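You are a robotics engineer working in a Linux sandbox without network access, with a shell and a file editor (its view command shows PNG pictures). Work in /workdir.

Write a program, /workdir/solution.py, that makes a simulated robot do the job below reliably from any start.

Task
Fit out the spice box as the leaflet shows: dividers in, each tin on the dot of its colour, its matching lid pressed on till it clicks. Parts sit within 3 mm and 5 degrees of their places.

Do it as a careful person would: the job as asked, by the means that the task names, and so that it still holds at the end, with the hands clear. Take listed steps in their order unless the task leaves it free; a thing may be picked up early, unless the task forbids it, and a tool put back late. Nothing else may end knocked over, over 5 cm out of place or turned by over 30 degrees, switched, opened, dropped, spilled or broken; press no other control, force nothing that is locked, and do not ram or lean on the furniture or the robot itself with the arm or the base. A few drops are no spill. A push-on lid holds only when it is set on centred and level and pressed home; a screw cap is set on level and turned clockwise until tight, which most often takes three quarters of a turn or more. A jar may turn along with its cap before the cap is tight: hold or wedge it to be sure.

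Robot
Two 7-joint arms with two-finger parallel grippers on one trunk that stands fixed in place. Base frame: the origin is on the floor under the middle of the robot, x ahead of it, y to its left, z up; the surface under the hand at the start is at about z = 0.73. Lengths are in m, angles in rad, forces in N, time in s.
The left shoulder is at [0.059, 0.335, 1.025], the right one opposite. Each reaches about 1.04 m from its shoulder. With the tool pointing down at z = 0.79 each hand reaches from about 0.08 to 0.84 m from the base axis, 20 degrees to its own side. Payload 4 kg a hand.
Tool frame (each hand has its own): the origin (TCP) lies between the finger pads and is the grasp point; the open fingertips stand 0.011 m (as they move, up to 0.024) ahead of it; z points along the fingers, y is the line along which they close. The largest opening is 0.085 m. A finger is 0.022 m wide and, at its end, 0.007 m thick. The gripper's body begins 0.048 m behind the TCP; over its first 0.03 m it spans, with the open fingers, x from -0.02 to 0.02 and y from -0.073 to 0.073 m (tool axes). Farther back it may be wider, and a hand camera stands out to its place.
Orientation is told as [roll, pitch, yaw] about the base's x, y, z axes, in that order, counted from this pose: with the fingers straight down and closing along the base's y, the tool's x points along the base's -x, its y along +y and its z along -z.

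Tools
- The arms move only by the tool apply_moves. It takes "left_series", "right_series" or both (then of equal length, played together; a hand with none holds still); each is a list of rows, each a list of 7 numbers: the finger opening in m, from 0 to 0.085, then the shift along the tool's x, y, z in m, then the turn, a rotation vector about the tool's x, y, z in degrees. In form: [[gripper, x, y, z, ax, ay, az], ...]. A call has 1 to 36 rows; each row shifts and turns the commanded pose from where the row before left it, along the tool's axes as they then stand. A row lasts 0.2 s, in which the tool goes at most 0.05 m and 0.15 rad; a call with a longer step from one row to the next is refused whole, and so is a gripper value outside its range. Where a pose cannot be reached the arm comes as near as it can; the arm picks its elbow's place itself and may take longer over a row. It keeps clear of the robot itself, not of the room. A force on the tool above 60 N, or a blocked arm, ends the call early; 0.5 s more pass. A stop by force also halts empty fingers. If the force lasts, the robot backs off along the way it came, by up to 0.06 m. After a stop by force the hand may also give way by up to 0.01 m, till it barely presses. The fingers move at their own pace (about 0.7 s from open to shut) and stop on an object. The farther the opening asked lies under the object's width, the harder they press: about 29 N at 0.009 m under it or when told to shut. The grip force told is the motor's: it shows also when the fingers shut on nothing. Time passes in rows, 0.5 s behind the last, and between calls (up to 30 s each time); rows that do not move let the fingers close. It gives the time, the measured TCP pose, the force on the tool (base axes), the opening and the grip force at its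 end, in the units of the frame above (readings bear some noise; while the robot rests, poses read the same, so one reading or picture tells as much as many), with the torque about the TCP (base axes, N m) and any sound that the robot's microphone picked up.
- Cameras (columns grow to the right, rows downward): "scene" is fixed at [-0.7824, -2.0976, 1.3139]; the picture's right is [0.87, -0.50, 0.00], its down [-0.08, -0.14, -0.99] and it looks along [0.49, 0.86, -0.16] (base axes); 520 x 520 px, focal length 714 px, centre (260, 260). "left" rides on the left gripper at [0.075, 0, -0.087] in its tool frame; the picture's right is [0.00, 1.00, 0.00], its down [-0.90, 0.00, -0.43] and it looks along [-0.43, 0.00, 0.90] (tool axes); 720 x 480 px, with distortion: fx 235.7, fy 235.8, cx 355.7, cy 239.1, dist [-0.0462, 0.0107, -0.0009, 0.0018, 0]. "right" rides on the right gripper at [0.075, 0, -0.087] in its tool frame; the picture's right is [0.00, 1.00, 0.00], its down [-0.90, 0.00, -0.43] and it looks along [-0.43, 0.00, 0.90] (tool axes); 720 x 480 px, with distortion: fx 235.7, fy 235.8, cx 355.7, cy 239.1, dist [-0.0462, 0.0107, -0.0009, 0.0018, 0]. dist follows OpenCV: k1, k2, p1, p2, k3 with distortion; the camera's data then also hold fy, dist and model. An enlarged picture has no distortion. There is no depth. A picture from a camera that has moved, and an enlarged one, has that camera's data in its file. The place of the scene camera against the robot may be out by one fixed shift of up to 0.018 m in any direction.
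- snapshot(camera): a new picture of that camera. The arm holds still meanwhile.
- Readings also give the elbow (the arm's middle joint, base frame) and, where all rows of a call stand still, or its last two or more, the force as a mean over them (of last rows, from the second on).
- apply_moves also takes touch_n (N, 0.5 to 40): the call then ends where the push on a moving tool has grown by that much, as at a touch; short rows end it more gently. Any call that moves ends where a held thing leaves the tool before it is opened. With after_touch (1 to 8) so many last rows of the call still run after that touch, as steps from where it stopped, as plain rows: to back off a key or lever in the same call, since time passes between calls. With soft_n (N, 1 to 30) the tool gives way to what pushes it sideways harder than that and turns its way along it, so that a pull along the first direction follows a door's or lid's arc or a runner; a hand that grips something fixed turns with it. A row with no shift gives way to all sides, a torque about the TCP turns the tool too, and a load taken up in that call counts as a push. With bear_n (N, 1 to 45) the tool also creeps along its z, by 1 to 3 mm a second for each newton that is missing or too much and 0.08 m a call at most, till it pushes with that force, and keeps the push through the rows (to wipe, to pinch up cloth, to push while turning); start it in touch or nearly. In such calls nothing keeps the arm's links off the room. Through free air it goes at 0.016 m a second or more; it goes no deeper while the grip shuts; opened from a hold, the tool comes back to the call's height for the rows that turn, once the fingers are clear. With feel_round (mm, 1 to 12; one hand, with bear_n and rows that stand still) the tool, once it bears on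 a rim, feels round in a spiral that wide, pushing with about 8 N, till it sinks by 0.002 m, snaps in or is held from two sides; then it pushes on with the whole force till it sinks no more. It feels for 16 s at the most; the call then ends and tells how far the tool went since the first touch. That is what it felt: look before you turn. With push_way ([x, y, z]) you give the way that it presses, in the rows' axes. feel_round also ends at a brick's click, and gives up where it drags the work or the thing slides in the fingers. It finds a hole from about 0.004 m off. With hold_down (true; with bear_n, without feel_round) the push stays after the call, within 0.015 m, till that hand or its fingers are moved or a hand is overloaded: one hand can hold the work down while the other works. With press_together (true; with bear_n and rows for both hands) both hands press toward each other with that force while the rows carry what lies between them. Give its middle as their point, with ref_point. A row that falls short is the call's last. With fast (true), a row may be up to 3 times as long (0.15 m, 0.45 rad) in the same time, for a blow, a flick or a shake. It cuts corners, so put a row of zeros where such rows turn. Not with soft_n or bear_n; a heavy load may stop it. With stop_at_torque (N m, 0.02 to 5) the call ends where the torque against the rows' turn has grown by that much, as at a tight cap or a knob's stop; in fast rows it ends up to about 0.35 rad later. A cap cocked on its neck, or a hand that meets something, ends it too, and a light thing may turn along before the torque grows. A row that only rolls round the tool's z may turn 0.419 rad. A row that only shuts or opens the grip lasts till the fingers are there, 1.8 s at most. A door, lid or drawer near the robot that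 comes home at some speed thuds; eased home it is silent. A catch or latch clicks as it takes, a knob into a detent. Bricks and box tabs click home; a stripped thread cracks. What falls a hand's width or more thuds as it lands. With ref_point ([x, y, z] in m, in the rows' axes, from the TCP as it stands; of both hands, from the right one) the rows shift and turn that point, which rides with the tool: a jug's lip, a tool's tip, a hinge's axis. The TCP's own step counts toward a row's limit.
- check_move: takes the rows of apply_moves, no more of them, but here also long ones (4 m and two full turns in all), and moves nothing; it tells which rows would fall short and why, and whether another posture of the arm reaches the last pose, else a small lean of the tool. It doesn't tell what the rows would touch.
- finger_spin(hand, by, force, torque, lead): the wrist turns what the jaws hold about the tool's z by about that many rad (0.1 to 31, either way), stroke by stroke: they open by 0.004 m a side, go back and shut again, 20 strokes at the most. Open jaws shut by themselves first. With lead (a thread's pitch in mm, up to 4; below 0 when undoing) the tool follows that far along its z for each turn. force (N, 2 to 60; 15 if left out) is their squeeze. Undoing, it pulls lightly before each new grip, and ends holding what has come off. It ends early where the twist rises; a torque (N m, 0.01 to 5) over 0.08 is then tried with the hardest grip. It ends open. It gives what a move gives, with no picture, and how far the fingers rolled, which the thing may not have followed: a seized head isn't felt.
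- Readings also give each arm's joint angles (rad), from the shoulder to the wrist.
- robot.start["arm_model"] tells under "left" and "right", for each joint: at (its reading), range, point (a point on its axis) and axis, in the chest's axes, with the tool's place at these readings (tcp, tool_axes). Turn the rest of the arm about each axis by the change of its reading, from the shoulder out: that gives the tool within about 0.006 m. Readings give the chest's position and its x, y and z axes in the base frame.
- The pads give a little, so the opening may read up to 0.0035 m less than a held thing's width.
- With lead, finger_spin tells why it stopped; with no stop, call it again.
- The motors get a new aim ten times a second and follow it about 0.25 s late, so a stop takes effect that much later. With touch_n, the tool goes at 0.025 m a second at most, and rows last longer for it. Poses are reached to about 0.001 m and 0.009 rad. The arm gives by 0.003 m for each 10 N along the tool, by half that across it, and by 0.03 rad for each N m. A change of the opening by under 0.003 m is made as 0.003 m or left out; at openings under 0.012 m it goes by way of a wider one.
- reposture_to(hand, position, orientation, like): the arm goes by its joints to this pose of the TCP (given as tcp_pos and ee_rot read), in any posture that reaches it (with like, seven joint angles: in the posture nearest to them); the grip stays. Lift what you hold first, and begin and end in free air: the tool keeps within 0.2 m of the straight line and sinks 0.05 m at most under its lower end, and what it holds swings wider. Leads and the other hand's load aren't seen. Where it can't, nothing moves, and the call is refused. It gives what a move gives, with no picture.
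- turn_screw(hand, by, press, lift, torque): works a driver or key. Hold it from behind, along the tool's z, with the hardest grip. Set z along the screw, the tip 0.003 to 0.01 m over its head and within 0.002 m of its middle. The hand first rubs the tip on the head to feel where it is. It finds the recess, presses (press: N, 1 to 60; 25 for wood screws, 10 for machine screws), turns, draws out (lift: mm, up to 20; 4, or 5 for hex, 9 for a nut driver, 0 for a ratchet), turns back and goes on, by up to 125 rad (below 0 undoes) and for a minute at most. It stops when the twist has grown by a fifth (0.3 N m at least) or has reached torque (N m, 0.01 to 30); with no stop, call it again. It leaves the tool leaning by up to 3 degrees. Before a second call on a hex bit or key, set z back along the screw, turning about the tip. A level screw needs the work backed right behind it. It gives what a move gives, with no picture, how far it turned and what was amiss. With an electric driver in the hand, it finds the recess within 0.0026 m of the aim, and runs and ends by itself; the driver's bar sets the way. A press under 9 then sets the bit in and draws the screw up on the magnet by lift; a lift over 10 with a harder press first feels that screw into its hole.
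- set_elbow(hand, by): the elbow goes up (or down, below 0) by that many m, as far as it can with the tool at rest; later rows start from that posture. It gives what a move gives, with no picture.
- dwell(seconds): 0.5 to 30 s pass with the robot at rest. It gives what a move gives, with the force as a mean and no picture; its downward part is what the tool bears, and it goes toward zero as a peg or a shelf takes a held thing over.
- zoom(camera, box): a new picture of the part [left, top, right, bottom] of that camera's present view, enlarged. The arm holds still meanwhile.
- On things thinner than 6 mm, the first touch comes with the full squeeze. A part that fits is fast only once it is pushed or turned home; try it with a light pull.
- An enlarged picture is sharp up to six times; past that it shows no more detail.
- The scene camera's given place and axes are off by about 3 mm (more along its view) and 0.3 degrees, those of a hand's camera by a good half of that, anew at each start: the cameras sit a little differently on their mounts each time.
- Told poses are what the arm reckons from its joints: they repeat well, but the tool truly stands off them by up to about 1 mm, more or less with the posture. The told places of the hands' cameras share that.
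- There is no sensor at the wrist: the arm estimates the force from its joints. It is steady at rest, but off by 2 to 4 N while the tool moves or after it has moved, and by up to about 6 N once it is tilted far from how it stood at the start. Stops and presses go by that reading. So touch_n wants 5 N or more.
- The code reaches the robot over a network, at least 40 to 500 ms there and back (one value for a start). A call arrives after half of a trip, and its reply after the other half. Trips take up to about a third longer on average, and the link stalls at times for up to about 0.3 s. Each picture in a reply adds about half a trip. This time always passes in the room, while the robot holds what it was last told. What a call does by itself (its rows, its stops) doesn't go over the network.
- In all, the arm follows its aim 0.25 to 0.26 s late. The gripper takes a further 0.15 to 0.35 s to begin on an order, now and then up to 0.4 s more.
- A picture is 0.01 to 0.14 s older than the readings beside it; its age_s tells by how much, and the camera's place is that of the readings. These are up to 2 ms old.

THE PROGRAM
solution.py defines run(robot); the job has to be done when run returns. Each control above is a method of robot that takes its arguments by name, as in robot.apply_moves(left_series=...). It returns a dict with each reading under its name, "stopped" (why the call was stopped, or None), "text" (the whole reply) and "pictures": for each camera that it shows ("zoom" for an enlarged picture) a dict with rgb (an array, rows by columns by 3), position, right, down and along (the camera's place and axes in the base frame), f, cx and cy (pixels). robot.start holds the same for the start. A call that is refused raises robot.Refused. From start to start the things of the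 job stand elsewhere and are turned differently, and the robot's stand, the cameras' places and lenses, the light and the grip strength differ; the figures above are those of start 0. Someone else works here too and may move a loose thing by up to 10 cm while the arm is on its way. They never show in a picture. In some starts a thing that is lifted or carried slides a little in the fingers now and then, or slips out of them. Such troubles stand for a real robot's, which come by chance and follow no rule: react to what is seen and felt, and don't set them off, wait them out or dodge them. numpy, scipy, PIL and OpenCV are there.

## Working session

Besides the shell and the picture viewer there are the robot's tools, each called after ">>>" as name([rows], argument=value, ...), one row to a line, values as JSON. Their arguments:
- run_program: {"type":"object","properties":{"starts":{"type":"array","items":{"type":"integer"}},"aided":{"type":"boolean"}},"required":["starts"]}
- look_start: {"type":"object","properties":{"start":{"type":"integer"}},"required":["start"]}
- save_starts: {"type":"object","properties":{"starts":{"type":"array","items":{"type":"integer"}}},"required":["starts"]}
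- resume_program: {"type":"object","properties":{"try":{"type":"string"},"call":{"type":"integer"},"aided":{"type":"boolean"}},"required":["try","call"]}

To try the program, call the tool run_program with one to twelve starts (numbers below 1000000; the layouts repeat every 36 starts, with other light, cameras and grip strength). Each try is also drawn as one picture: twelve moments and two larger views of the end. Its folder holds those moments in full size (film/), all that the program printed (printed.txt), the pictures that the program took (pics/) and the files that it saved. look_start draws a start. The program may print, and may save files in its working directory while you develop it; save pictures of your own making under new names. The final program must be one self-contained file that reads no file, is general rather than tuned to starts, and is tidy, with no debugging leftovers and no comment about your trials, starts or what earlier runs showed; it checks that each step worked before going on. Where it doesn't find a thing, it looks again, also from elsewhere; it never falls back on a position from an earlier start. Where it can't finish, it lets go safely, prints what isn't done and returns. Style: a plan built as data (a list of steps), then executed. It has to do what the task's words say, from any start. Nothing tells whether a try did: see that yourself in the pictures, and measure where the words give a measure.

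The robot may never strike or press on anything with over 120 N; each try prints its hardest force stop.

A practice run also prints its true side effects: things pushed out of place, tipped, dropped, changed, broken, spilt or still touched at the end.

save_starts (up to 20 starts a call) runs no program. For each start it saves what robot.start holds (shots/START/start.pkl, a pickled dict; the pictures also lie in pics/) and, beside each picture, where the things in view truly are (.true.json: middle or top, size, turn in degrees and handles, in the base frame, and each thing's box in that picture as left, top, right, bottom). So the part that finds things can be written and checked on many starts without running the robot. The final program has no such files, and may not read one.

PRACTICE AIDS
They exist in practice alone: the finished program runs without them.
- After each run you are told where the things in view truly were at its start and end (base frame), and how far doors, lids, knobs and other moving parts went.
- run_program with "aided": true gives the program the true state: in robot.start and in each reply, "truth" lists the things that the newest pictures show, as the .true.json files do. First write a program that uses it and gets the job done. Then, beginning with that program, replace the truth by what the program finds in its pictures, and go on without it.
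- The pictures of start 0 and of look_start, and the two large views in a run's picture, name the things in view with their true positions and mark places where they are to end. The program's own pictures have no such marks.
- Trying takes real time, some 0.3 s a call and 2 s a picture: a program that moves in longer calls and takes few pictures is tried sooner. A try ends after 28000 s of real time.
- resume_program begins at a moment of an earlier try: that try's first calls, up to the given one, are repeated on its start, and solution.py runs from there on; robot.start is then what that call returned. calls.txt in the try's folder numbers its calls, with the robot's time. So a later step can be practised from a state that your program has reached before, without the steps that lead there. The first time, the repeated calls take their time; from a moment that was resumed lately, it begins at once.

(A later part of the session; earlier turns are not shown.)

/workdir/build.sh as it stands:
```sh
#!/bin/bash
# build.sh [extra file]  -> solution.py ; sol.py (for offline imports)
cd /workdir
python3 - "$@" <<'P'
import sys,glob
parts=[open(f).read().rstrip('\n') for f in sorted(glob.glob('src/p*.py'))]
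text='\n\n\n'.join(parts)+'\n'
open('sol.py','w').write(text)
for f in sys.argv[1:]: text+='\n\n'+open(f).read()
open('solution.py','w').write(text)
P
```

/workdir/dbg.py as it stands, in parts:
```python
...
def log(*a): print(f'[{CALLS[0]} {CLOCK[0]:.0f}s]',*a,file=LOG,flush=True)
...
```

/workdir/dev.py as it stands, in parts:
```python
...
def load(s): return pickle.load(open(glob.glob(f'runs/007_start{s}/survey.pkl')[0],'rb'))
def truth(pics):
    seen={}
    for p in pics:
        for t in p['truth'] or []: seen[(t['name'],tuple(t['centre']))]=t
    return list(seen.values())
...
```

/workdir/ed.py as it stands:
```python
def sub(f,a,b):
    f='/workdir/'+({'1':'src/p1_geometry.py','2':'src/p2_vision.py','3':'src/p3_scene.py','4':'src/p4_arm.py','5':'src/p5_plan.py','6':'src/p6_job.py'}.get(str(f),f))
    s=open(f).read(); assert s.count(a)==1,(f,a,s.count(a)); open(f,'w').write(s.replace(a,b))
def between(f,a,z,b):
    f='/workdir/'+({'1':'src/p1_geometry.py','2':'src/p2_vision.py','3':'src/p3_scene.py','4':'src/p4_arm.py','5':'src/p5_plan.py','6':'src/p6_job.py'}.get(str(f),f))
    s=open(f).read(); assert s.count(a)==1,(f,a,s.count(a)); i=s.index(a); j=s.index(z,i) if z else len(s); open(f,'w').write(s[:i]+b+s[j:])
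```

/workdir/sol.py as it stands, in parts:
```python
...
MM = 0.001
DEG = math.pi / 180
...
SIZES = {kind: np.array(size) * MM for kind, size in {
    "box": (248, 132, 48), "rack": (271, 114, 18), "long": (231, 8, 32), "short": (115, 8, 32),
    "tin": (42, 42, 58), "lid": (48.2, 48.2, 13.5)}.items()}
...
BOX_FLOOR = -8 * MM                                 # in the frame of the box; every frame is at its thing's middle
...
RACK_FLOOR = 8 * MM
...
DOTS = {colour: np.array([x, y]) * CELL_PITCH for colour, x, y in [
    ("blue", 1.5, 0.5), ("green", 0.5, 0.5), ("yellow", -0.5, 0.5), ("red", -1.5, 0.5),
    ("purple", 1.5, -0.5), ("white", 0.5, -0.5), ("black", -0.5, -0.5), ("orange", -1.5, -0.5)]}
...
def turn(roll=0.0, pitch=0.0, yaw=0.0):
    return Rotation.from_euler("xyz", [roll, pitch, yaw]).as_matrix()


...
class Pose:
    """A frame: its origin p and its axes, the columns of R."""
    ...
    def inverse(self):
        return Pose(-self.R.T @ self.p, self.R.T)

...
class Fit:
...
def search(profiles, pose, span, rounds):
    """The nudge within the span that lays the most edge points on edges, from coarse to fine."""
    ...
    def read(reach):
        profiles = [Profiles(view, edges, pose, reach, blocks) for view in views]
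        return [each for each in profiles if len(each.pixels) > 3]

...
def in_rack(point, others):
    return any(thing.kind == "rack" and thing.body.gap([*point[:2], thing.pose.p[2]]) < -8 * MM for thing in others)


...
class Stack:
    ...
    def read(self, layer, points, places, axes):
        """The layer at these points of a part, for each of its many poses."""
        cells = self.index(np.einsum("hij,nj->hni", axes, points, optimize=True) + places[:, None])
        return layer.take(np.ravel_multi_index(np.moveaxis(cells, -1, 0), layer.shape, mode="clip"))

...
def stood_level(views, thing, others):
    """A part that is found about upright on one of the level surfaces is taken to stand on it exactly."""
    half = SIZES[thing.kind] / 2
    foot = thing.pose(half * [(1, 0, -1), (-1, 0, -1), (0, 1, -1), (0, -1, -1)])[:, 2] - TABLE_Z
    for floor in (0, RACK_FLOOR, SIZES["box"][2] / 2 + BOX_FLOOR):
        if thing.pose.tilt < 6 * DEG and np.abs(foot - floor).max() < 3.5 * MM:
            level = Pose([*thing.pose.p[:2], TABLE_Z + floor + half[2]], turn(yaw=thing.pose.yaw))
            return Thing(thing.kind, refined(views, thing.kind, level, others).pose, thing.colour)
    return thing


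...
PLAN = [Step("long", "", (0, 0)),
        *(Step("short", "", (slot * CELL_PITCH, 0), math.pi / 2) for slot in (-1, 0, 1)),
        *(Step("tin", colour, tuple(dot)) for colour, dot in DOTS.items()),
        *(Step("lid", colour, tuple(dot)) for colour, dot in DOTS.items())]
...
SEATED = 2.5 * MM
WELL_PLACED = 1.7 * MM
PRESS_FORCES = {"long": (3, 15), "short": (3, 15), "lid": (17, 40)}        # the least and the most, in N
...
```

```bash
cd /workdir; for d in runs/036*; do echo "$d snaps=$(grep -c 'heard: snap' $d/log.txt) $(grep 'end;' $d/log.txt) $(grep 'peak' $d/log.txt) dots: $(grep dots $d/log.txt | awk '{printf "%s/%s ",$4,$5}') worst=$(grep MISPLACED $d/log.txt | grep -v divider | awk '{print $6}' | sort -n | tail -1) shifts=$(grep -c '  shift' $d/log.txt)"; done; grep -B34 -A3 -m1 "cannot be pressed" runs/036_start22/log.txt | grep -v "cand\|either" | cut -c1-170
```

```text
runs/036_start21 snaps=8 [1451 2322s] end; real 1660 pics 444 [1451 2322s] peak MB 648 dots: 0/1.00 8/0.07  worst=2.10 shifts=1
runs/036_start22 snaps=8 [1364 2354s] end; real 1524 pics 422 [1364 2354s] peak MB 457 dots: 0/1.01 8/0.09  worst=1.79 shifts=1
runs/036_start24 snaps=8 [1429 2180s] end; real 1561 pics 447 [1429 2180s] peak MB 505 dots: 0/0.99 8/0.11  worst=5.01 shifts=1
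runs/036_start25 snaps=8 [1358 2093s] end; real 1460 pics 409 [1358 2093s] peak MB 492 dots: 0/1.01 8/0.10  worst=2.39 shifts=3
runs/036_start31 snaps=8 [1192 1685s] end; real 1188 pics 357 [1192 1685s] peak MB 457 dots: 0/1.00 8/0.08  worst=2.62 shifts=5
runs/036_start34 snaps=8 [1249 2236s] end; real 1459 pics 387 [1249 2236s] peak MB 509 dots: 0/0.99 8/0.09 0/0.87 5/0.35 0/0.92 5/0.35  worst=2.28 shifts=1
[200 300s]     blul(502,270) yell(603,-46) grel(672,82) purl(411,-124) blal(360,206) oral(726,-71) redl(815,-26) whil(475,68) blat(634,672) blut(552,597) redt(478,603) gr
[230 358s]    fit <genexpr> box pic74 d=[ 0.39 -0.05 -0.26] r=[ 0.    0.   -0.17] sup=0.93 top=0.98 end=0.84 n=272
[230 358s] found True 17 box [620.04 273.55 754.  ] rpy[  0.    0.  -90.1] mount [-0.45 -0.11 -3.57] rpy[-0.01 -0.03 -0.02] table [5.02 0.26 0.08]
[230 358s]     blul(502,270) grel(672,82) yell(603,-46) purl(411,-124) redl(815,-26) oral(726,-72) blal(360,206) whil(475,68) blut(553,597) blat(634,672) redt(478,603) gr
[238 401s]    inspected short divider [805.4 291.7 754. ] 0.07 -> [802.95 291.78 762.  ] tilt 0 ['0.72'] pic 78
[238 401s] == short divider
[240 418s]    unwind left [-0.07  1.09 -0.82  0.48  0.75  1.51  1.97] -> [-0.53  0.19 -0.13  1.74  0.03  1.22 -0.13]
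[241 418s]    choice left 36 cost 24.8 at [800.2  313.75 785.28] ang [90.63 -9.   -0.  ] open 24 [-0.53  0.19 -0.13  1.74  0.03  1.22 -0.13]
[243 426s]    fit locate short pic79 d=[0.37 0.8  0.  ] r=[ 0.   0.  -0.1] sup=0.77 top=0.84 end=0.53 n=60
[246 430s]    settle n=3 err=0.54 dz=7.2
[247 433s]    lower to 785 left=0.0 went=62.2 drift=[0.1 0.5] F=[-0.6  0.7  0.4] w=24.0/24.0
[248 433s]    fit locate short pic80 d=[-1.51  0.28  0.  ] r=[ 0.    0.   -0.02] sup=0.84 top=0.96 end=0.50 n=62
[249 435s]    grip -4 -> 8.0
[250 435s]       TRUE held short divider off(tool) [ 1.94  1.38 -1.97] tilt 9/9.2 yaw -90.0/-89.6
[250 435s]    fit take short pic81 d=[ 1.05 -0.01  3.53] r=[-0.  -0.6 -0. ] sup=1.00 top=1.00 end=1.00 n=42
[253 438s]    choice left 1 cost 2.8 at [598.74 215.57 786.61] ang [179.9   -0.04   0.12] open 16 [-0.07  1.15 -0.45  0.5   0.43  1.38  1.42]
[255 445s]       TRUE held short divider off(tool) [-0.28  0.53 -2.15] tilt 0/0.3 yaw 0.0/0.2
[255 445s]    fit locate box pic82 d=[ 0.28 -0.2   0.  ] r=[ 0.    0.   -0.02] sup=0.99 top=1.00 end=1.00 n=453
[257 447s]       TRUE held short divider off(tool) [-0.03  1.39 -3.75] tilt 0/0.3 yaw 0.0/0.2
[257 447s]    fit sag short pic83 d=[ 1.01 -0.08  3.53] r=[-0.   -0.64 -0.03] sup=1.00 top=1.00 end=1.00 n=41
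[257 447s]    sag -3.9
[257 447s]    fit set_in short pic83 d=[-0.3  -0.09  1.89] r=[-0.   -0.   -0.04] sup=1.00 top=1.00 end=1.00 n=41
[257 447s]    fit locate box pic83 d=[-0.32 -0.15  0.  ] r=[0.   0.   0.01] sup=1.00 top=1.00 end=1.00 n=339
[265 457s]    settle n=8 err=0.89 dz=2.2
[266 458s]    lower to 817 left=0.1 went=3.6 drift=[0.  0.2] F=[-1.3 -0.5 -0.6] w=8.0/0.0
[266 458s]    wiggle 0.0015
[274 468s]    lower to 783 left=27.5 went=5.0 drift=[-0.4  0.9] F=[-2.3  0.1 -0.7] w=8.0/0.0
[275 470s]    grip 16 -> 16.0
[277 473s]    PRESS short divider
[279 476s]    settle n=1 err=0.73 dz=6.8
[281 480s]    lower to 798 left=24.2 went=18.6 drift=[-0.4  0.3] F=[-1.4  1.1 -0.5] w=0.0/0.0
[282 482s]       press tip [619.88 215.74 798.14] F [-4.   1.8  5.5]
[283 483s]       press tip [619.9  215.74 797.94] F [-4.7  0.4 10.4]
[284 484s]       press tip [619.85 215.74 797.84] F [-6.6  1.  15.3]
[286 487s] SETBACK Lost the short divider cannot be pressed home
[288 490s] survey from pic 84
[318 529s]    fit <genexpr> box pic98 d=[ 1.33 -0.02 -0.77] r=[ 0.    0.   -0.28] sup=0.94 top=0.93 end=0.98 n=271
[318 529s] found False 16 box [619.84 273.33 754.  ] rpy[  0.     0.   -90.13] mount [-0.45 -0.11 -3.57] rpy[-0.01 -0.03 -0.02] table [5.01 0.27 0.08]
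```

```bash
cd /workdir; python3 - <<'E'
from ed import *
sub(3,'''    for floor in (0, RACK_FLOOR, SIZES["box"][2] / 2 + BOX_FLOOR):
''','''    floors = (RACK_FLOOR, SIZES["rack"][2]) if in_rack(thing.pose.p, others) else (0, SIZES["box"][2] / 2 + BOX_FLOOR)
    for floor in floors:
''')
E
cat > chk.py <<'E'
import sys,pickle,numpy as np
from sol import *
def errs(T):
    b=next(t for t in T if t['name']=='spice box'); B=Pose(b['centre'],turn(yaw=b['yaw']*DEG)); out={}
    best=None
    for flip in (0,math.pi):
        P=B@Pose(R=turn(yaw=flip)); out={}
        for i,t in enumerate(T):
            S=[s for s in PLAN if str(s)==t['name']]
            if S: out[t['name']+str(i)]=min(np.linalg.norm((P@s.home).p-t['centre']) for s in S)*1000
        if best is None or sum(out.values())<sum(best.values()): best=out
    return best
if __name__=='__main__':
  for run in sys.argv[1:]:
    last={}
    for p,T in pickle.load(open(run+'/truth.pkl','rb'))[-20:]:
        for t in T:
            if 'short' not in t['name']: last[t['name']]=t
    E=errs(list(last.values())); print(run,len(E),' '.join(f'{k[:3]}{k.split()[1][0]}:{v:.1f}' for k,v in sorted(E.items(),key=lambda kv:-kv[1])[:5]))
E
python3 chk.py runs/036*; grep -E "MISPLACED|  shift" runs/036_start31/log.txt | awk '{$1="";$2="";printf "%s;",$0}' | sed 's/MISPLACED//g; s/  */ /g' | cut -c1-2200
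```

```text
runs/036_start21 12 blut:1.3 purt:1.1 yell:0.9 whit:0.9 yelt:0.9
runs/036_start22 12 redl:1.4 yell:1.4 blut:1.4 redt:1.4 yelt:1.4
runs/036_start24 12 grel:2.2 orat:2.2 gret:2.2 redl:1.4 blat:1.4
runs/036_start25 12 blut:1.4 redl:1.0 redt:1.0 blat:1.0 orat:0.9
runs/036_start31 12 grel:2.5 gret:2.3 whit:2.2 redl:2.1 redt:2.1
runs/036_start34 12 grel:1.4 blat:1.4 orat:1.4 gret:1.4 redl:1.0
 long divider 1.30 [1.28 0.23 0. ]; short divider 0.20 [0.2 0.04 0. ]; short divider 0.61 [ 0.3 -0.53 0. ]; short divider 1.44 [ 0.44 -1.37 0. ]; blue tin 0.91 [0.71 0.57 0. ]; green tin 0.95 [-0.03 -0.95 -0. ]; yellow tin 0.93 [ 0.93 -0.07 0. ]; red tin 0.82 [-0.23 0.79 0. ]; purple tin 1.02 [0.75 0.69 0. ]; white tin 1.64 [1.44 0.78 0. ]; black tin 0.52 [0.14 0.5 0. ]; orange tin 0.33 [ 0.04 0.33 -0. ]; blue lid 1.84 [ 1.67 0.77 -0. ]; shift blue lid; blue lid 0.79 [ 0.77 -0.15 -0. ]; green lid 2.02 [ 1.3 -1.54 -0. ]; shift green lid; green lid 1.00 [ 0.89 0.46 -0. ]; yellow lid 2.02 [2.02 0.02 0. ]; shift yellow lid; yellow lid 0.92 [ 0.68 -0.62 0. ]; red lid 1.27 [ 0.47 1.18 -0. ]; purple lid 1.40 [ 1.27 0.59 -0. ]; white lid 2.62 [ 2.55 0.62 -0. ]; shift white lid; white lid 0.89 [-0.1 0.88 -0. ]; black lid 0.55 [ 0.22 -0.51 -0. ]; orange lid 0.42 [-0.04 -0.42 -0. ]; blue lid 1.07 [ 1. -0.4 -0. ]; green lid 1.35 [ 1.26 0.49 -0. ]; yellow lid 0.94 [ 0.77 -0.53 -0. ]; red lid 1.05 [-0.2 1.03 -0. ]; purple lid 1.73 [ 1.62 0.61 -0. ]; shift purple lid; purple lid 0.63 [ 0.63 0.06 -0. ]; white lid 1.07 [-0.39 0.99 -0. ]; black lid 0.57 [ 0.37 -0.44 -0. ]; orange lid 0.98 [-0.82 -0.53 -0. ];
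```

```bash
cd /workdir; cat > t39.py <<'E'
import sys,pickle,re,glob,numpy as np
from sol import *
D=[];M=[];TR=[];NM=[]
for run in sorted(glob.glob('runs/02[679]_*')+glob.glob('runs/036_*')):
    try: TT=pickle.load(open(run+'/truth.pkl','rb'))
    except Exception: continue
    L=open(run+'/log.txt').read()
    if L.count('heard: snap')<8: continue
    last={}
    for p,T in TT[-20:]:
        for t in T: last[t['name']]=t
    b=last['spice box']
    myyaw=float(re.findall(r'found .* box .* rpy\[\s*\S+\s+\S+\s+(\S+?)\s*\] mount',L)[-1])
    yaw=np.clip(myyaw,b['yaw']-.5,b['yaw']+.5) if abs(myyaw-b['yaw'])<2 else b['yaw']
    B=Pose(b['centre'],turn(yaw=yaw*DEG)); d=[]
    for c in DOTS:
        t=last.get(c+' lid') or last.get(c+' tin')
        m=re.findall(rf'MISPLACED {c} lid \S+ \[(.*?)\]',L)
        if not t or not m: continue
        m=np.array(m[-1].split(),float)[:2]; tr=(B.inverse()(t['centre'])[:2]-DOTS[c])*1000
        d.append(m-tr); M.append(m); TR.append(tr)
    d=np.array(d); D.append(d); print(run[5:],d.mean(0).round(2),d.std(0).round(2),end=' | ')
A=np.vstack(D); print('\nall rms',np.sqrt((A**2).mean(0)),'mean',A.mean(0),'within-run',np.sqrt(np.mean([d.var(0,ddof=1) for d in D],0)),'rounding',(1/12)**.5)
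print('meas',np.percentile(np.linalg.norm(M,axis=1),[50,90,100]),'true',np.percentile(np.linalg.norm(TR,axis=1),[50,90,100]))
E
./build.sh; python3 t39.py
```

```text
026_start14 [0.69 0.01] [0.43 0.27] | 026_start15 [-0.02 -0.77] [0.37 0.33] | 026_start18 [0.1  0.03] [0.39 0.28] | 026_start3 [-0.13  0.1 ] [0.26 0.26] | 026_start7 [-0.05 -0.3 ] [0.18 0.33] | 026_start9 [-60.02 -11.26] [160.05  29.52] | 027_start17 [-0.6   0.18] [0.32 0.29] | 027_start19 [0.08 0.03] [0.3  0.29] | 027_start20 [ 0.22 -0.75] [0.19 0.41] | 027_start26 [0.82 0.18] [0.35 0.27] | 029_start29 [ 0.22 -0.63] [0.32 0.4 ] | 029_start30 [ 0.05 -0.07] [0.27 0.25] | 029_start32 [-0.62 -0.2 ] [0.37 0.33] | 029_start33 [ 0.07 -0.14] [0.41 0.28] | 036_start21 [-0.38 -0.3 ] [0.3  0.14] | 036_start22 [1.04 0.16] [0.38 0.19] | 036_start24 [-0.32 -0.32] [0.4  0.17] | 036_start25 [0.33 0.13] [0.42 0.37] | 036_start31 [ 0.04 -1.03] [0.38 0.45] | 036_start34 [ 0.55 -0.4 ] [0.42 0.21] | 
all rms [38.22537214  7.08116207] mean [-2.89684999 -0.76811379] within-run [38.26069109  7.06267561] rounding 0.28867513459481287
meas [0.89109441 1.35482062 1.68928979] true [  1.           1.80001991 491.3003391 ]
```

```bash
cd /workdir; python3 - <<'E'
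import re,glob,numpy as np
post=[];pre=[];odd=[];first={'tin':[],'lid':[]};vec=[]
for f in sorted(glob.glob('runs/02[679]_*/log.txt')+glob.glob('runs/036_*/log.txt')):
    L=open(f).read().split('\n'); seen=set()
    for i,l in enumerate(L):
        m=re.search(r'MISPLACED (\w+) (tin|lid) (\S+) \[(.*)\]',l)
        if m and m.group(1,2) not in seen: seen.add(m.group(1,2)); first[m.group(2)].append(float(m.group(3))); vec.append((m.group(2),np.array(m.group(4).split(),float)[:2]))
        if '   shift ' in l:
            for k in L[i+1:i+40]:
                if 'SETBACK' in k: odd.append((f,k)); break
                if 'MISPLACED' in k: post.append(float(k.split()[5])); break
print(len(post),np.sort(post)); print(odd)
for k,v in first.items(): print(k,len(v),np.percentile(v,[50,75,90,97,100]).round(2),'>1.4',np.mean(np.array(v)>1.4).round(2),'>1.7',np.mean(np.array(v)>1.7).round(2),np.mean([x for kk,x in vec if kk==k],0))
E
```

```text
33 [0.21 0.27 0.29 0.33 0.37 0.4  0.43 0.44 0.45 0.53 0.57 0.58 0.63 0.72
 0.72 0.75 0.79 0.89 0.92 0.97 0.98 1.   1.   1.07 1.23 1.3  1.53 2.17
 2.74 2.89 3.12 3.19 3.25]
[('runs/026_start15/log.txt', '[376 566s] SETBACK Setback the yellow tin does not stay on its dot'), ('runs/026_start15/log.txt', '[439 650s] SETBACK Setback the yellow tin does not stay on its dot')]
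tin 176 [0.66 0.88 1.18 1.42 2.38] >1.4 0.03 >1.7 0.01 [-0.00176136  0.23534091]
lid 168 [0.93 1.29 1.83 2.11 5.01] >1.4 0.2 >1.7 0.12 [-0.0439881   0.30440476]
```

```bash
cd /workdir; grep -E "MISPLACED yellow|shift|SETBACK" runs/026_start15/log.txt | head -20 | cut -c1-130;  grep -A14 -m1 "shift yellow" runs/026_start15/log.txt | cut -c1-170; grep -B32 -m1 "5.01" runs/036_start24/log.txt | grep -v "TRUE held" | cut -c1-150
```

```text
[215 320s] SETBACK Setback the fingers met something on their way down to the green tin
[220 326s] SETBACK Lost the green tin is not where it was
[310 471s]    MISPLACED yellow tin 2.38 [-1.58  1.77  0.  ]
[310 471s]    shift yellow tin
[324 492s]    MISPLACED yellow tin 2.89 [1.5  2.46 0.  ]
[324 492s]    shift yellow tin
[344 519s]    MISPLACED yellow tin 3.12 [-2.09  2.31  0.  ]
[344 519s]    shift yellow tin
[361 543s]    MISPLACED yellow tin 3.19 [2.04 2.46 0.  ]
[361 543s]    shift yellow tin
[376 566s] SETBACK Setback the yellow tin does not stay on its dot
[379 569s]    MISPLACED yellow tin 2.50 [-1.57  1.95  0.  ]
[379 569s]    shift yellow tin
[393 589s]    MISPLACED yellow tin 2.17 [0.58 2.09 0.  ]
[393 589s]    shift yellow tin
[408 609s]    MISPLACED yellow tin 3.25 [0.59 3.2  0.  ]
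[408 609s]    shift yellow tin
[426 631s]    MISPLACED yellow tin 2.74 [1.69 2.15 0.  ]
[426 631s]    shift yellow tin
[439 650s] SETBACK Setback the yellow tin does not stay on its dot
[310 471s]    shift yellow tin
[311 471s]    choice left 57 cost 0.4 at [618.09 359.28 806.43] ang [138.27   0.     0.  ] open 58 [-0.07  0.7  -0.03  1.3   0.02  1.13 -0.81]
[313 476s]    fit locate tin pic84 d=[ 2.27 -0.74  0.  ] r=[0. 0. 0.] sup=1.00 top=1.00 end=0.00 n=177
[314 477s]    settle n=1 err=0.14 dz=7.7
[315 481s]    lower to 806 left=0.5 went=62.2 drift=[ 0.3 -0.3] F=[-1.1  1.2  0.2] w=58.3/58.0
[316 481s]    fit locate tin pic85 d=[-0.19 -0.23  0.  ] r=[0. 0. 0.] sup=1.00 top=1.00 end=0.00 n=173
[317 483s]    grip 30 -> 41.2
[319 485s]    settle n=1 err=0.04 dz=7.2
[320 488s]    lower to 804 left=3.2 went=10.0 drift=[0.6 0. ] F=[-1.  -0.3 -0.3] w=41.2/30.0
[321 489s]    grip 50 -> 50.5
[324 492s]    fit locate box pic86 d=[0.02 0.06 0.  ] r=[ 0.  0. -0.] sup=0.96 top=0.98 end=0.96 n=375
[324 492s]    fit locate tin pic86 d=[-0.68  2.81  0.  ] r=[0. 0. 0.] sup=0.69 top=0.72 end=0.00 n=170
[324 492s]    MISPLACED yellow tin 2.89 [1.5  2.46 0.  ]
[324 492s]    shift yellow tin
[325 492s]    choice left 52 cost 0.4 at [619.02 356.21 806.43] ang [-131.73    0.      0.  ] open 58 [-0.27  0.74 -0.41  1.28  0.3   1.18  0.56]
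[1039 1677s]       press tip [591.78 267.28 808.25] F [1.  1.6 6.2]
[1040 1678s]       press tip [592.25 267.18 808.05] F [-0.1  2.  11. ]
[1041 1679s]       press tip [592.37 267.26 807.85] F [ 0.7  2.1 15.1]
[1042 1680s]    NEWS apply_moves ['heard: snap']
[1042 1680s]       press tip [591.92 267.48 806.75] F [-0.1  3.  19.5]
[1045 1683s]    fit locate box pic333 d=[-0.24  0.24  0.  ] r=[ 0.    0.   -0.03] sup=0.97 top=0.98 end=0.95 n=174
[1046 1683s]    fit locate lid pic334 d=[0.26 0.75 0.  ] r=[0. 0. 0.] sup=1.00 top=1.00 end=0.00 n=110
[1046 1683s]    MISPLACED green lid 1.56 [ 1.08 -1.12 -0.  ]
[1046 1683s] == yellow lid
[1047 1683s]    choice left 60 cost 0.1 at [458.18 128.25 753.48] ang [180.   0.   0.] open 64 [-0.13  0.68 -0.43  1.37  0.29  1.15  0.46]
[1049 1686s]    fit locate lid pic335 d=[ 0.14 -0.61  0.  ] r=[0. 0. 0.] sup=1.00 top=1.00 end=0.00 n=109
[1050 1688s]    settle n=1 err=0.84 dz=4.5
[1051 1690s]    lower to 753 left=-0.0 went=59.5 drift=[0.  0.7] F=[-0.8  0.9 -0.3] w=64.4/64.2
[1052 1690s]    fit locate lid pic336 d=[-0.4  -0.16  0.  ] r=[0. 0. 0.] sup=0.98 top=1.00 end=0.00 n=118
[1053 1692s]    grip 36 -> 48.5
[1054 1692s]    fit take lid pic337 d=[-0.29  0.14  0.42] r=[-0.   -0.19  0.  ] sup=0.97 top=1.00 end=0.00 n=118
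[1057 1694s]    choice left 10 cost 0.6 at [592.7  326.07 819.35] ang [-135.61   -0.      0.11] open 56 [ 0.32  0.57 -0.22  1.78  0.17  0.81 -0.63]
[1059 1697s]    fit locate box pic338 d=[ 0.24 -0.71  0.  ] r=[0.   0.   0.05] sup=0.98 top=0.97 end=0.99 n=154
[1060 1697s]    fit locate tin pic339 d=[-0.05 -0.1   0.  ] r=[0. 0. 0.] sup=1.00 top=1.00 end=0.00 n=133
[1067 1704s]    settle n=5 err=0.32 dz=2.4
[1068 1706s]    lower to 815 left=4.3 went=15.1 drift=[0.5 0.4] F=[0.5 1.1 0.8] w=48.5/36.2
[1069 1708s]    grip 56 -> 56.4
[1073 1713s]    settle n=1 err=1.05 dz=6.1
[1074 1718s]    lower to 829 left=3.3 went=38.8 drift=[-0.5  0.5] F=[0.3 2.7 1.4] w=0.0/0.0
[1075 1719s]       press tip [591.37 325.35 808.04] F [-0.5  1.9  5.2]
[1076 1720s]       press tip [591.47 325.31 807.84] F [-1.3  1.8 11.1]
[1077 1721s]       press tip [591.9  325.24 807.84] F [-2.4  1.8 15.9]
[1078 1722s]    NEWS apply_moves ['heard: snap']
[1078 1722s]       press tip [591.37 325.01 806.64] F [-0.3 -0.7 18.8]
```

```bash
cd /workdir; grep -B30 -m1 "MISPLACED .* 5.01" runs/036_start24/log.txt | grep -v "TRUE held\|cand\|either\|press tip" | tail -12 | cut -c1-150; python3 - <<'E'
from ed import *
sub(6,'WELL_PLACED = 1.7 * MM','WELL_PLACED = 1.4 * MM')
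E
./build.sh dbg.py; awk 'length>120' sol.py
```

```text
[1094 1739s]    choice left 8 cost 0.7 at [593.3  384.95 818.7 ] ang [-135.56   -0.     -0.11] open 56 [ 0.5   0.83 -0.28  1.26  0.24  1.08 -0.28]
[1096 1743s]    fit locate box pic346 d=[ 0.38 -0.18  0.  ] r=[0.   0.   0.02] sup=0.97 top=0.97 end=0.96 n=146
[1097 1743s]    fit locate tin pic347 d=[-4.5   1.07  0.  ] r=[0. 0. 0.] sup=1.00 top=1.00 end=0.00 n=141
[1102 1747s]    settle n=3 err=0.45 dz=4.6
[1103 1750s]    lower to 815 left=3.4 went=18.2 drift=[ 0.7 -0.2] F=[-0.9  0.2  5.3] w=47.5/36.2
[1104 1752s]    grip 56 -> 56.8
[1109 1758s]    settle n=2 err=0.10 dz=5.1
[1110 1763s]    lower to 829 left=3.1 went=38.0 drift=[0.  0.1] F=[-0.7  1.  -0.4] w=0.0/0.0
[1114 1768s]    NEWS apply_moves ['heard: snap']
[1117 1771s]    fit locate box pic349 d=[0.07 0.09 0.  ] r=[0.   0.   0.01] sup=0.95 top=0.96 end=0.93 n=154
[1118 1771s]    fit locate lid pic350 d=[-0.47  0.05  0.  ] r=[0. 0. 0.] sup=0.92 top=1.00 end=0.00 n=109
[1118 1771s]    MISPLACED red lid 5.01 [-2.85  4.13 -0.  ]
```

>>> run_program(starts=[36,37,38,40,41,42])

```text
start 36: the program ran to its end; ended at 1110 s after 870 calls; force stops 0; side effects: none; picture: runs/037_start36/film.png
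truly, at the start (base frame, m): spice box middle [0.491, 0.35, 0.754], turned 15.0 degrees; long divider middle [0.672, 0.312, 0.754], turned -92.0 degrees; short divider middle [0.715, 0.384, 0.754], turned -92.0 degrees; short divider middle [0.741, 0.59, 0.746], turned -82.0 degrees; short divider middle [0.632, 0.088, 0.746], turned 86.0 degrees; red tin middle [0.568, 0.729, 0.759], turned -144.0 degrees; yellow tin middle [0.466, 0.74, 0.759], turned 131.0 degrees; green tin middle [0.439, 0.493, 0.759], turned -11.0 degrees; blue tin middle [0.665, 0.673, 0.759], turned -39.0 degrees; orange tin middle [0.527, 0.519, 0.759], turned 113.0 degrees; black tin middle [0.313, 0.555, 0.759], turned 39.0 degrees; white tin middle [0.404, 0.588, 0.759], turned 141.0 degrees; purple tin middle [0.636, 0.586, 0.759], turned -28.0 degrees; red lid middle [0.57, 0.079, 0.737], turned -173.0 degrees; yellow lid middle [0.736, 0.1, 0.737], turned -101.0 degrees; green lid middle [0.402, 0.101, 0.737], turned 14.0 degrees
truly, at the end (base frame, m): spice box middle [0.491, 0.35, 0.754], turned 15.0 degrees; long divider middle [0.491, 0.349, 0.762], turned -165.0 degrees; short divider middle [0.492, 0.349, 0.762], turned 105.0 degrees; short divider middle [0.547, 0.364, 0.762], turned 104.0 degrees; short divider middle [0.435, 0.335, 0.762], turned -75.0 degrees; red tin middle [0.4, 0.356, 0.775], turned 139.0 degrees; yellow tin middle [0.456, 0.37, 0.775], turned 101.0 degrees; orange tin middle [0.414, 0.299, 0.775], turned -4.0 degrees; white tin middle [0.526, 0.328, 0.775], turned 81.0 degrees; purple tin middle [0.583, 0.344, 0.775], turned -88.0 degrees; red lid middle [0.4, 0.356, 0.801], turned -174.0 degrees; yellow lid middle [0.456, 0.37, 0.801], turned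 -110.0 degrees; green lid middle [0.512, 0.384, 0.801], turned 103.0 degrees; blue lid middle [0.568, 0.4, 0.801], turned 41.0 degrees; orange lid middle [0.414, 0.299, 0.801], turned 62.0 degrees; black lid middle [0.471, 0.315, 0.801], turned 93.0 degrees
short divider: the short divider has slid in the fingers
red tin: the red tin has slid in the fingers
black tin: stopped in row 1 (left hand): the held thing left the tool; the commanded pose is now the measured one
orange tin: the orange tin has slid in the fingers
orange tin: the orange tin has slid in the fingers

start 37: the program ran to its end; ended at 1058 s after 810 calls; force stops 0; side effects: none; picture: runs/037_start37/film.png
truly, at the start (base frame, m): spice box middle [0.565, 0.29, 0.754], turned -90.0 degrees; long divider middle [0.681, 0.3, 0.754], turned -90.0 degrees; short divider middle [0.721, 0.374, 0.754], turned -90.0 degrees; short divider middle [0.721, 0.226, 0.754], turned -90.0 degrees; short divider middle [0.729, 0.05, 0.746], turned 81.0 degrees; red tin middle [0.618, 0.582, 0.759], turned 154.0 degrees; yellow tin middle [0.593, 0.676, 0.759], turned 32.0 degrees; green tin middle [0.403, 0.34, 0.759], turned 145.0 degrees; blue tin middle [0.577, 0.478, 0.759], turned -97.0 degrees; orange tin middle [0.74, 0.482, 0.759], turned 100.0 degrees; black tin middle [0.324, 0.673, 0.759], turned -100.0 degrees; white tin middle [0.339, 0.461, 0.759], turned -27.0 degrees; purple tin middle [0.498, 0.665, 0.759], turned -157.0 degrees; red lid middle [0.494, 0.069, 0.737], turned 23.0 degrees; yellow lid middle [0.626, 0.109, 0.737], turned -117.0 degrees; green lid middle [0.633, -0.086, 0.737], turned 143.0 degrees
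truly, at the end (base frame, m): spice box middle [0.565, 0.29, 0.754], turned -90.0 degrees; long divider middle [0.565, 0.29, 0.762], turned 90.0 degrees; short divider middle [0.565, 0.348, 0.762], turned -180.0 degrees; short divider middle [0.565, 0.29, 0.762], turned -180.0 degrees; short divider middle [0.565, 0.233, 0.762], turned -180.0 degrees; red tin middle [0.594, 0.378, 0.775], turned 169.0 degrees; green tin middle [0.595, 0.262, 0.775], turned 101.0 degrees; blue tin middle [0.595, 0.203, 0.775], turned -112.0 degrees; orange tin middle [0.536, 0.377, 0.775], turned -8.0 degrees; black tin middle [0.537, 0.319, 0.775], turned -118.0 degrees; white tin middle [0.537, 0.262, 0.775], turned -12.0 degrees; purple tin middle [0.537, 0.203, 0.775], turned 158.0 degrees; red lid middle [0.594, 0.378, 0.801], turned -154.0 degrees; yellow lid middle [0.594, 0.32, 0.801], turned -125.0 degrees; green lid middle [0.595, 0.262, 0.801], turned 143.0 degrees; blue lid middle [0.595, 0.203, 0.801], turned 52.0 degrees
long divider: the long divider has slid in the fingers
black tin: stopped in row 2 (left hand): the held thing left the tool; the commanded pose is now the measured one
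red lid: the red lid has slid in the fingers

start 38: the program ran to its end; ended at 1292 s after 948 calls; force stops 0; side effects: none; picture: runs/037_start38/film.png
truly, at the start (base frame, m): spice box middle [0.498, 0.295, 0.754], turned 173.0 degrees; long divider middle [0.674, 0.347, 0.754], turned -89.0 degrees; short divider middle [0.742, 0.583, 0.746], turned -58.0 degrees; short divider middle [0.535, 0.459, 0.746], turned 153.0 degrees; short divider middle [0.754, 0.349, 0.754], turned -89.0 degrees; red tin middle [0.631, 0.738, 0.759], turned -112.0 degrees; yellow tin middle [0.627, 0.583, 0.759], turned 39.0 degrees; green tin middle [0.325, 0.564, 0.759], turned 124.0 degrees; blue tin middle [0.488, 0.549, 0.759], turned -160.0 degrees; orange tin middle [0.405, 0.571, 0.759], turned 63.0 degrees; black tin middle [0.519, 0.711, 0.759], turned 94.0 degrees; white tin middle [0.423, 0.449, 0.759], turned -54.0 degrees; purple tin middle [0.72, 0.679, 0.759], turned -174.0 degrees; red lid middle [0.58, -0.09, 0.737], turned 89.0 degrees; yellow lid middle [0.506, 0.166, 0.737], turned -91.0 degrees; green lid middle [0.405, 0.158, 0.737], turned -56.0 degrees
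truly, at the end (base frame, m): spice box middle [0.499, 0.295, 0.754], turned 173.0 degrees; long divider middle [0.499, 0.295, 0.762], turned 173.0 degrees; short divider middle [0.498, 0.295, 0.762], turned 83.0 degrees; short divider middle [0.556, 0.287, 0.762], turned 83.0 degrees; short divider middle [0.441, 0.302, 0.762], turned -97.0 degrees; red tin middle [0.582, 0.255, 0.775], turned -155.0 degrees; yellow tin middle [0.524, 0.262, 0.775], turned 17.0 degrees; orange tin middle [0.59, 0.313, 0.775], turned 71.0 degrees; black tin middle [0.532, 0.321, 0.775], turned 87.0 degrees; red lid middle [0.582, 0.255, 0.801], turned 65.0 degrees; yellow lid middle [0.524, 0.262, 0.801], turned 7.0 degrees; green lid middle [0.467, 0.27, 0.801], turned 12.0 degrees; blue lid middle [0.409, 0.276, 0.801], turned -147.0 degrees; orange lid middle [0.59, 0.313, 0.801], turned -17.0 degrees; black lid middle [0.532, 0.321, 0.801], turned 112.0 degrees; white lid middle [0.474, 0.327, 0.801], turned -10.0 degrees
long divider: the long divider has slid in the fingers
short divider: the short divider has slid in the fingers
red tin: stopped in row 1 (left hand): the held thing left the tool; the commanded pose is now the measured one
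red lid: the red lid has slid in the fingers
orange lid: stopped in row 6 (left hand): the held thing left the tool; the commanded pose is now the measured one

start 40: the program ran to its end; ended at 931 s after 750 calls; force stops 0; side effects: none; picture: runs/037_start40/film.png
truly, at the start (base frame, m): spice box middle [0.561, 0.35, 0.754], turned -90.0 degrees; long divider middle [0.667, 0.359, 0.754], turned -92.0 degrees; short divider middle [0.75, 0.671, 0.746], turned 6.0 degrees; short divider middle [0.728, 0.094, 0.746], turned -95.0 degrees; short divider middle [0.746, 0.355, 0.754], turned -92.0 degrees; red tin middle [0.539, 0.627, 0.759], turned -61.0 degrees; yellow tin middle [0.638, 0.6, 0.759], turned -32.0 degrees; green tin middle [0.422, 0.406, 0.759], turned 33.0 degrees; blue tin middle [0.526, 0.696, 0.759], turned 1.0 degrees; orange tin middle [0.641, 0.736, 0.759], turned 133.0 degrees; black tin middle [0.414, 0.504, 0.759], turned 20.0 degrees; white tin middle [0.432, 0.735, 0.759], turned 95.0 degrees; purple tin middle [0.544, 0.544, 0.759], turned 76.0 degrees; red lid middle [0.554, 0.034, 0.737], turned 38.0 degrees; yellow lid middle [0.309, 0.184, 0.737], turned -119.0 degrees; green lid middle [0.58, 0.121, 0.737], turned 41.0 degrees
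truly, at the end (base frame, m): spice box middle [0.561, 0.35, 0.754], turned -90.0 degrees; long divider middle [0.561, 0.35, 0.762], turned -90.0 degrees; short divider middle [0.561, 0.35, 0.762], turned 0.0 degrees; short divider middle [0.561, 0.408, 0.762], turned 0.0 degrees; short divider middle [0.561, 0.292, 0.762], turned -180.0 degrees; blue tin middle [0.59, 0.263, 0.775], turned -40.0 degrees; orange tin middle [0.532, 0.437, 0.775], turned 147.0 degrees; black tin middle [0.534, 0.38, 0.775], turned 35.0 degrees; white tin middle [0.533, 0.321, 0.775], turned 7.0 degrees; purple tin middle [0.533, 0.262, 0.775], turned 46.0 degrees; red lid middle [0.59, 0.437, 0.801], turned 31.0 degrees; yellow lid middle [0.592, 0.379, 0.801], turned -43.0 degrees; green lid middle [0.591, 0.321, 0.801], turned 101.0 degrees; blue lid middle [0.59, 0.263, 0.801], turned 94.0 degrees; orange lid middle [0.532, 0.437, 0.801], turned -22.0 degrees; black lid middle [0.534, 0.38, 0.801], turned -97.0 degrees
white tin: the white tin has slid in the fingers

start 41: the program ran to its end; ended at 1369 s after 953 calls; force stops 0; side effects: none; picture: runs/037_start41/film.png
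truly, at the start (base frame, m): spice box middle [0.567, 0.293, 0.754], turned -90.0 degrees; long divider middle [0.669, 0.331, 0.754], turned -90.0 degrees; short divider middle [0.613, 0.605, 0.746], turned 68.0 degrees; short divider middle [0.456, 0.064, 0.746], turned -8.0 degrees; short divider middle [0.749, 0.33, 0.754], turned -90.0 degrees; red tin middle [0.55, 0.472, 0.759], turned 91.0 degrees; yellow tin middle [0.644, 0.775, 0.759], turned 163.0 degrees; green tin middle [0.379, 0.45, 0.759], turned -159.0 degrees; blue tin middle [0.449, 0.415, 0.759], turned -159.0 degrees; orange tin middle [0.807, 0.638, 0.759], turned -166.0 degrees; black tin middle [0.736, 0.547, 0.759], turned 45.0 degrees; white tin middle [0.476, 0.701, 0.759], turned -42.0 degrees; purple tin middle [0.538, 0.61, 0.759], turned 108.0 degrees; red lid middle [0.425, 0.283, 0.737], turned -124.0 degrees; yellow lid middle [0.711, 0.095, 0.737], turned 94.0 degrees; green lid middle [0.474, 0.122, 0.737], turned -15.0 degrees
truly, at the end (base frame, m): spice box middle [0.567, 0.293, 0.754], turned -90.0 degrees; long divider middle [0.567, 0.293, 0.762], turned -90.0 degrees; short divider middle [0.567, 0.293, 0.762], turned 0.0 degrees; short divider middle [0.568, 0.351, 0.762], turned 0.0 degrees; short divider middle [0.567, 0.235, 0.762], turned 180.0 degrees; red tin middle [0.598, 0.38, 0.775], turned 123.0 degrees; green tin middle [0.596, 0.265, 0.775], turned -33.0 degrees; blue tin middle [0.597, 0.205, 0.775], turned -174.0 degrees; orange tin middle [0.54, 0.38, 0.775], turned -136.0 degrees; black tin middle [0.538, 0.323, 0.775], turned 75.0 degrees; white tin middle [0.539, 0.265, 0.775], turned -42.0 degrees; purple tin middle [0.538, 0.206, 0.775],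 turned 78.0 degrees; red lid middle [0.598, 0.38, 0.802], turned -169.0 degrees; yellow lid middle [0.598, 0.322, 0.801], turned 154.0 degrees; green lid middle [0.596, 0.265, 0.801], turned 31.0 degrees; blue lid middle [0.597, 0.205, 0.801], turned 152.0 degrees
green tin: stopped in row 1 (left hand): the held thing left the tool; the commanded pose is now the measured one
red tin: the red tin is not where it was
black lid: the black lid has slid in the fingers

start 42: the program ran to its end; ended at 1102 s after 822 calls; force stops 0; side effects: none; picture: runs/037_start42/film.png
truly, at the start (base frame, m): spice box middle [0.577, 0.306, 0.754], turned -92.0 degrees; long divider middle [0.681, 0.3, 0.754], turned -90.0 degrees; short divider middle [0.721, 0.374, 0.754], turned -90.0 degrees; short divider middle [0.721, 0.226, 0.754], turned -90.0 degrees; short divider middle [0.752, 0.057, 0.746], turned 114.0 degrees; red tin middle [0.497, 0.504, 0.759], turned -99.0 degrees; yellow tin middle [0.353, 0.557, 0.759], turned -50.0 degrees; green tin middle [0.541, 0.723, 0.759], turned -83.0 degrees; blue tin middle [0.768, 0.574, 0.759], turned -11.0 degrees; orange tin middle [0.45, 0.608, 0.759], turned -119.0 degrees; black tin middle [0.416, 0.741, 0.759], turned 169.0 degrees; white tin middle [0.679, 0.486, 0.759], turned 170.0 degrees; purple tin middle [0.585, 0.554, 0.759], turned 125.0 degrees; red lid middle [0.669, 0.032, 0.737], turned -26.0 degrees; yellow lid middle [0.428, 0.206, 0.737], turned -101.0 degrees; green lid middle [0.651, 0.115, 0.737], turned 134.0 degrees
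truly, at the end (base frame, m): spice box middle [0.578, 0.306, 0.754], turned -92.0 degrees; long divider middle [0.578, 0.306, 0.762], turned -92.0 degrees; short divider middle [0.579, 0.364, 0.762], turned 178.0 degrees; short divider middle [0.577, 0.306, 0.762], turned 178.0 degrees; short divider middle [0.576, 0.249, 0.762], turned 178.0 degrees; red tin middle [0.61, 0.392, 0.775], turned -146.0 degrees; yellow tin middle [0.608, 0.334, 0.775], turned -52.0 degrees; green tin middle [0.606, 0.276, 0.775], turned -171.0 degrees; orange tin middle [0.551, 0.395, 0.775], turned -104.0 degrees; black tin middle [0.55, 0.337, 0.775], turned 167.0 degrees; white tin middle [0.548, 0.279, 0.775], turned -161.0 degrees; purple tin middle [0.547, 0.22, 0.775], turned 94.0 degrees; red lid middle [0.61, 0.392, 0.801], turned -43.0 degrees; yellow lid middle [0.608, 0.334, 0.801], turned -133.0 degrees; green lid middle [0.606, 0.276, 0.801], turned 117.0 degrees; blue lid middle [0.605, 0.218, 0.801], turned 120.0 degrees
blue tin: the blue tin has slid in the fingers
blue tin: stopped in row 2 (left hand): the held thing left the tool; the commanded pose is now the measured one
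green tin: the green tin has slid in the fingers
red tin: the red tin has slid in the fingers
```

```bash
cd /workdir; ls runs | tail -12; for d in runs/037*; do echo $d; ls $d | head -20 | tr '\n' ' '; echo; grep -c 'heard: snap' $d/log.txt; grep -h 'dots' $d/log.txt $d/printed.txt | tail -2; grep -h MISPLACED $d/log.txt $d/printed.txt | tail -2; done
```

```text
036_start21
036_start22
036_start24
036_start25
036_start31
036_start34
037_start36
037_start37
037_start38
037_start40
037_start41
037_start42
runs/037_start36
calls.txt cases.pkl film film.png fits.pkl log.txt pics printed.txt solution.py truth.pkl 
8
[34 39s]    dots 8 0.14
[34 39s]    dots 0 0.95
[865 1105s]    MISPLACED black lid 0.39 [ 0.38  0.07 -0.  ]
[868 1106s]    MISPLACED orange lid 1.07 [-0.9  -0.58 -0.  ]
runs/037_start37
calls.txt cases.pkl film film.png fits.pkl log.txt pics printed.txt solution.py truth.pkl 
8
[36 47s]    dots 0 1.01
[36 47s]    dots 8 0.09
[805 1051s]    MISPLACED black lid 0.91 [ 0.04  0.91 -0.  ]
[808 1053s]    MISPLACED orange lid 0.09 [-0.09  0.   -0.  ]
runs/037_start38
calls.txt cases.pkl film film.png fits.pkl log.txt pics printed.txt solution.py truth.pkl 
8
[34 39s]    dots 8 0.11
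[34 39s]    dots 0 0.98
[943 1286s]    MISPLACED black lid 0.88 [-0.74 -0.46 -0.  ]
[946 1288s]    MISPLACED orange lid 1.00 [-0.9   0.42 -0.  ]
runs/037_start40
calls.txt cases.pkl film film.png fits.pkl log.txt pics printed.txt solution.py truth.pkl 
8
[34 40s]    dots 0 1.01
[34 40s]    dots 8 0.08
[745 925s]    MISPLACED black lid 1.34 [-0.64  1.18 -0.  ]
[748 927s]    MISPLACED orange lid 0.51 [-0.16 -0.48 -0.  ]
runs/037_start41
calls.txt cases.pkl film film.png fits.pkl log.txt pics printed.txt solution.py truth.pkl 
8
[34 40s]    dots 0 0.98
[34 40s]    dots 8 0.11
[948 1361s]    MISPLACED black lid 1.28 [-0.21 -1.27 -0.  ]
[951 1363s]    MISPLACED orange lid 0.77 [-0.6   0.48 -0.  ]
runs/037_start42
calls.txt cases.pkl film film.png fits.pkl log.txt pics printed.txt solution.py truth.pkl 
8
[36 49s]    dots 0 0.99
[36 49s]    dots 8 0.10
[817 1096s]    MISPLACED black lid 0.94 [-0.75  0.56 -0.  ]
[820 1098s]    MISPLACED orange lid 0.45 [-0.31 -0.32 -0.  ]
```

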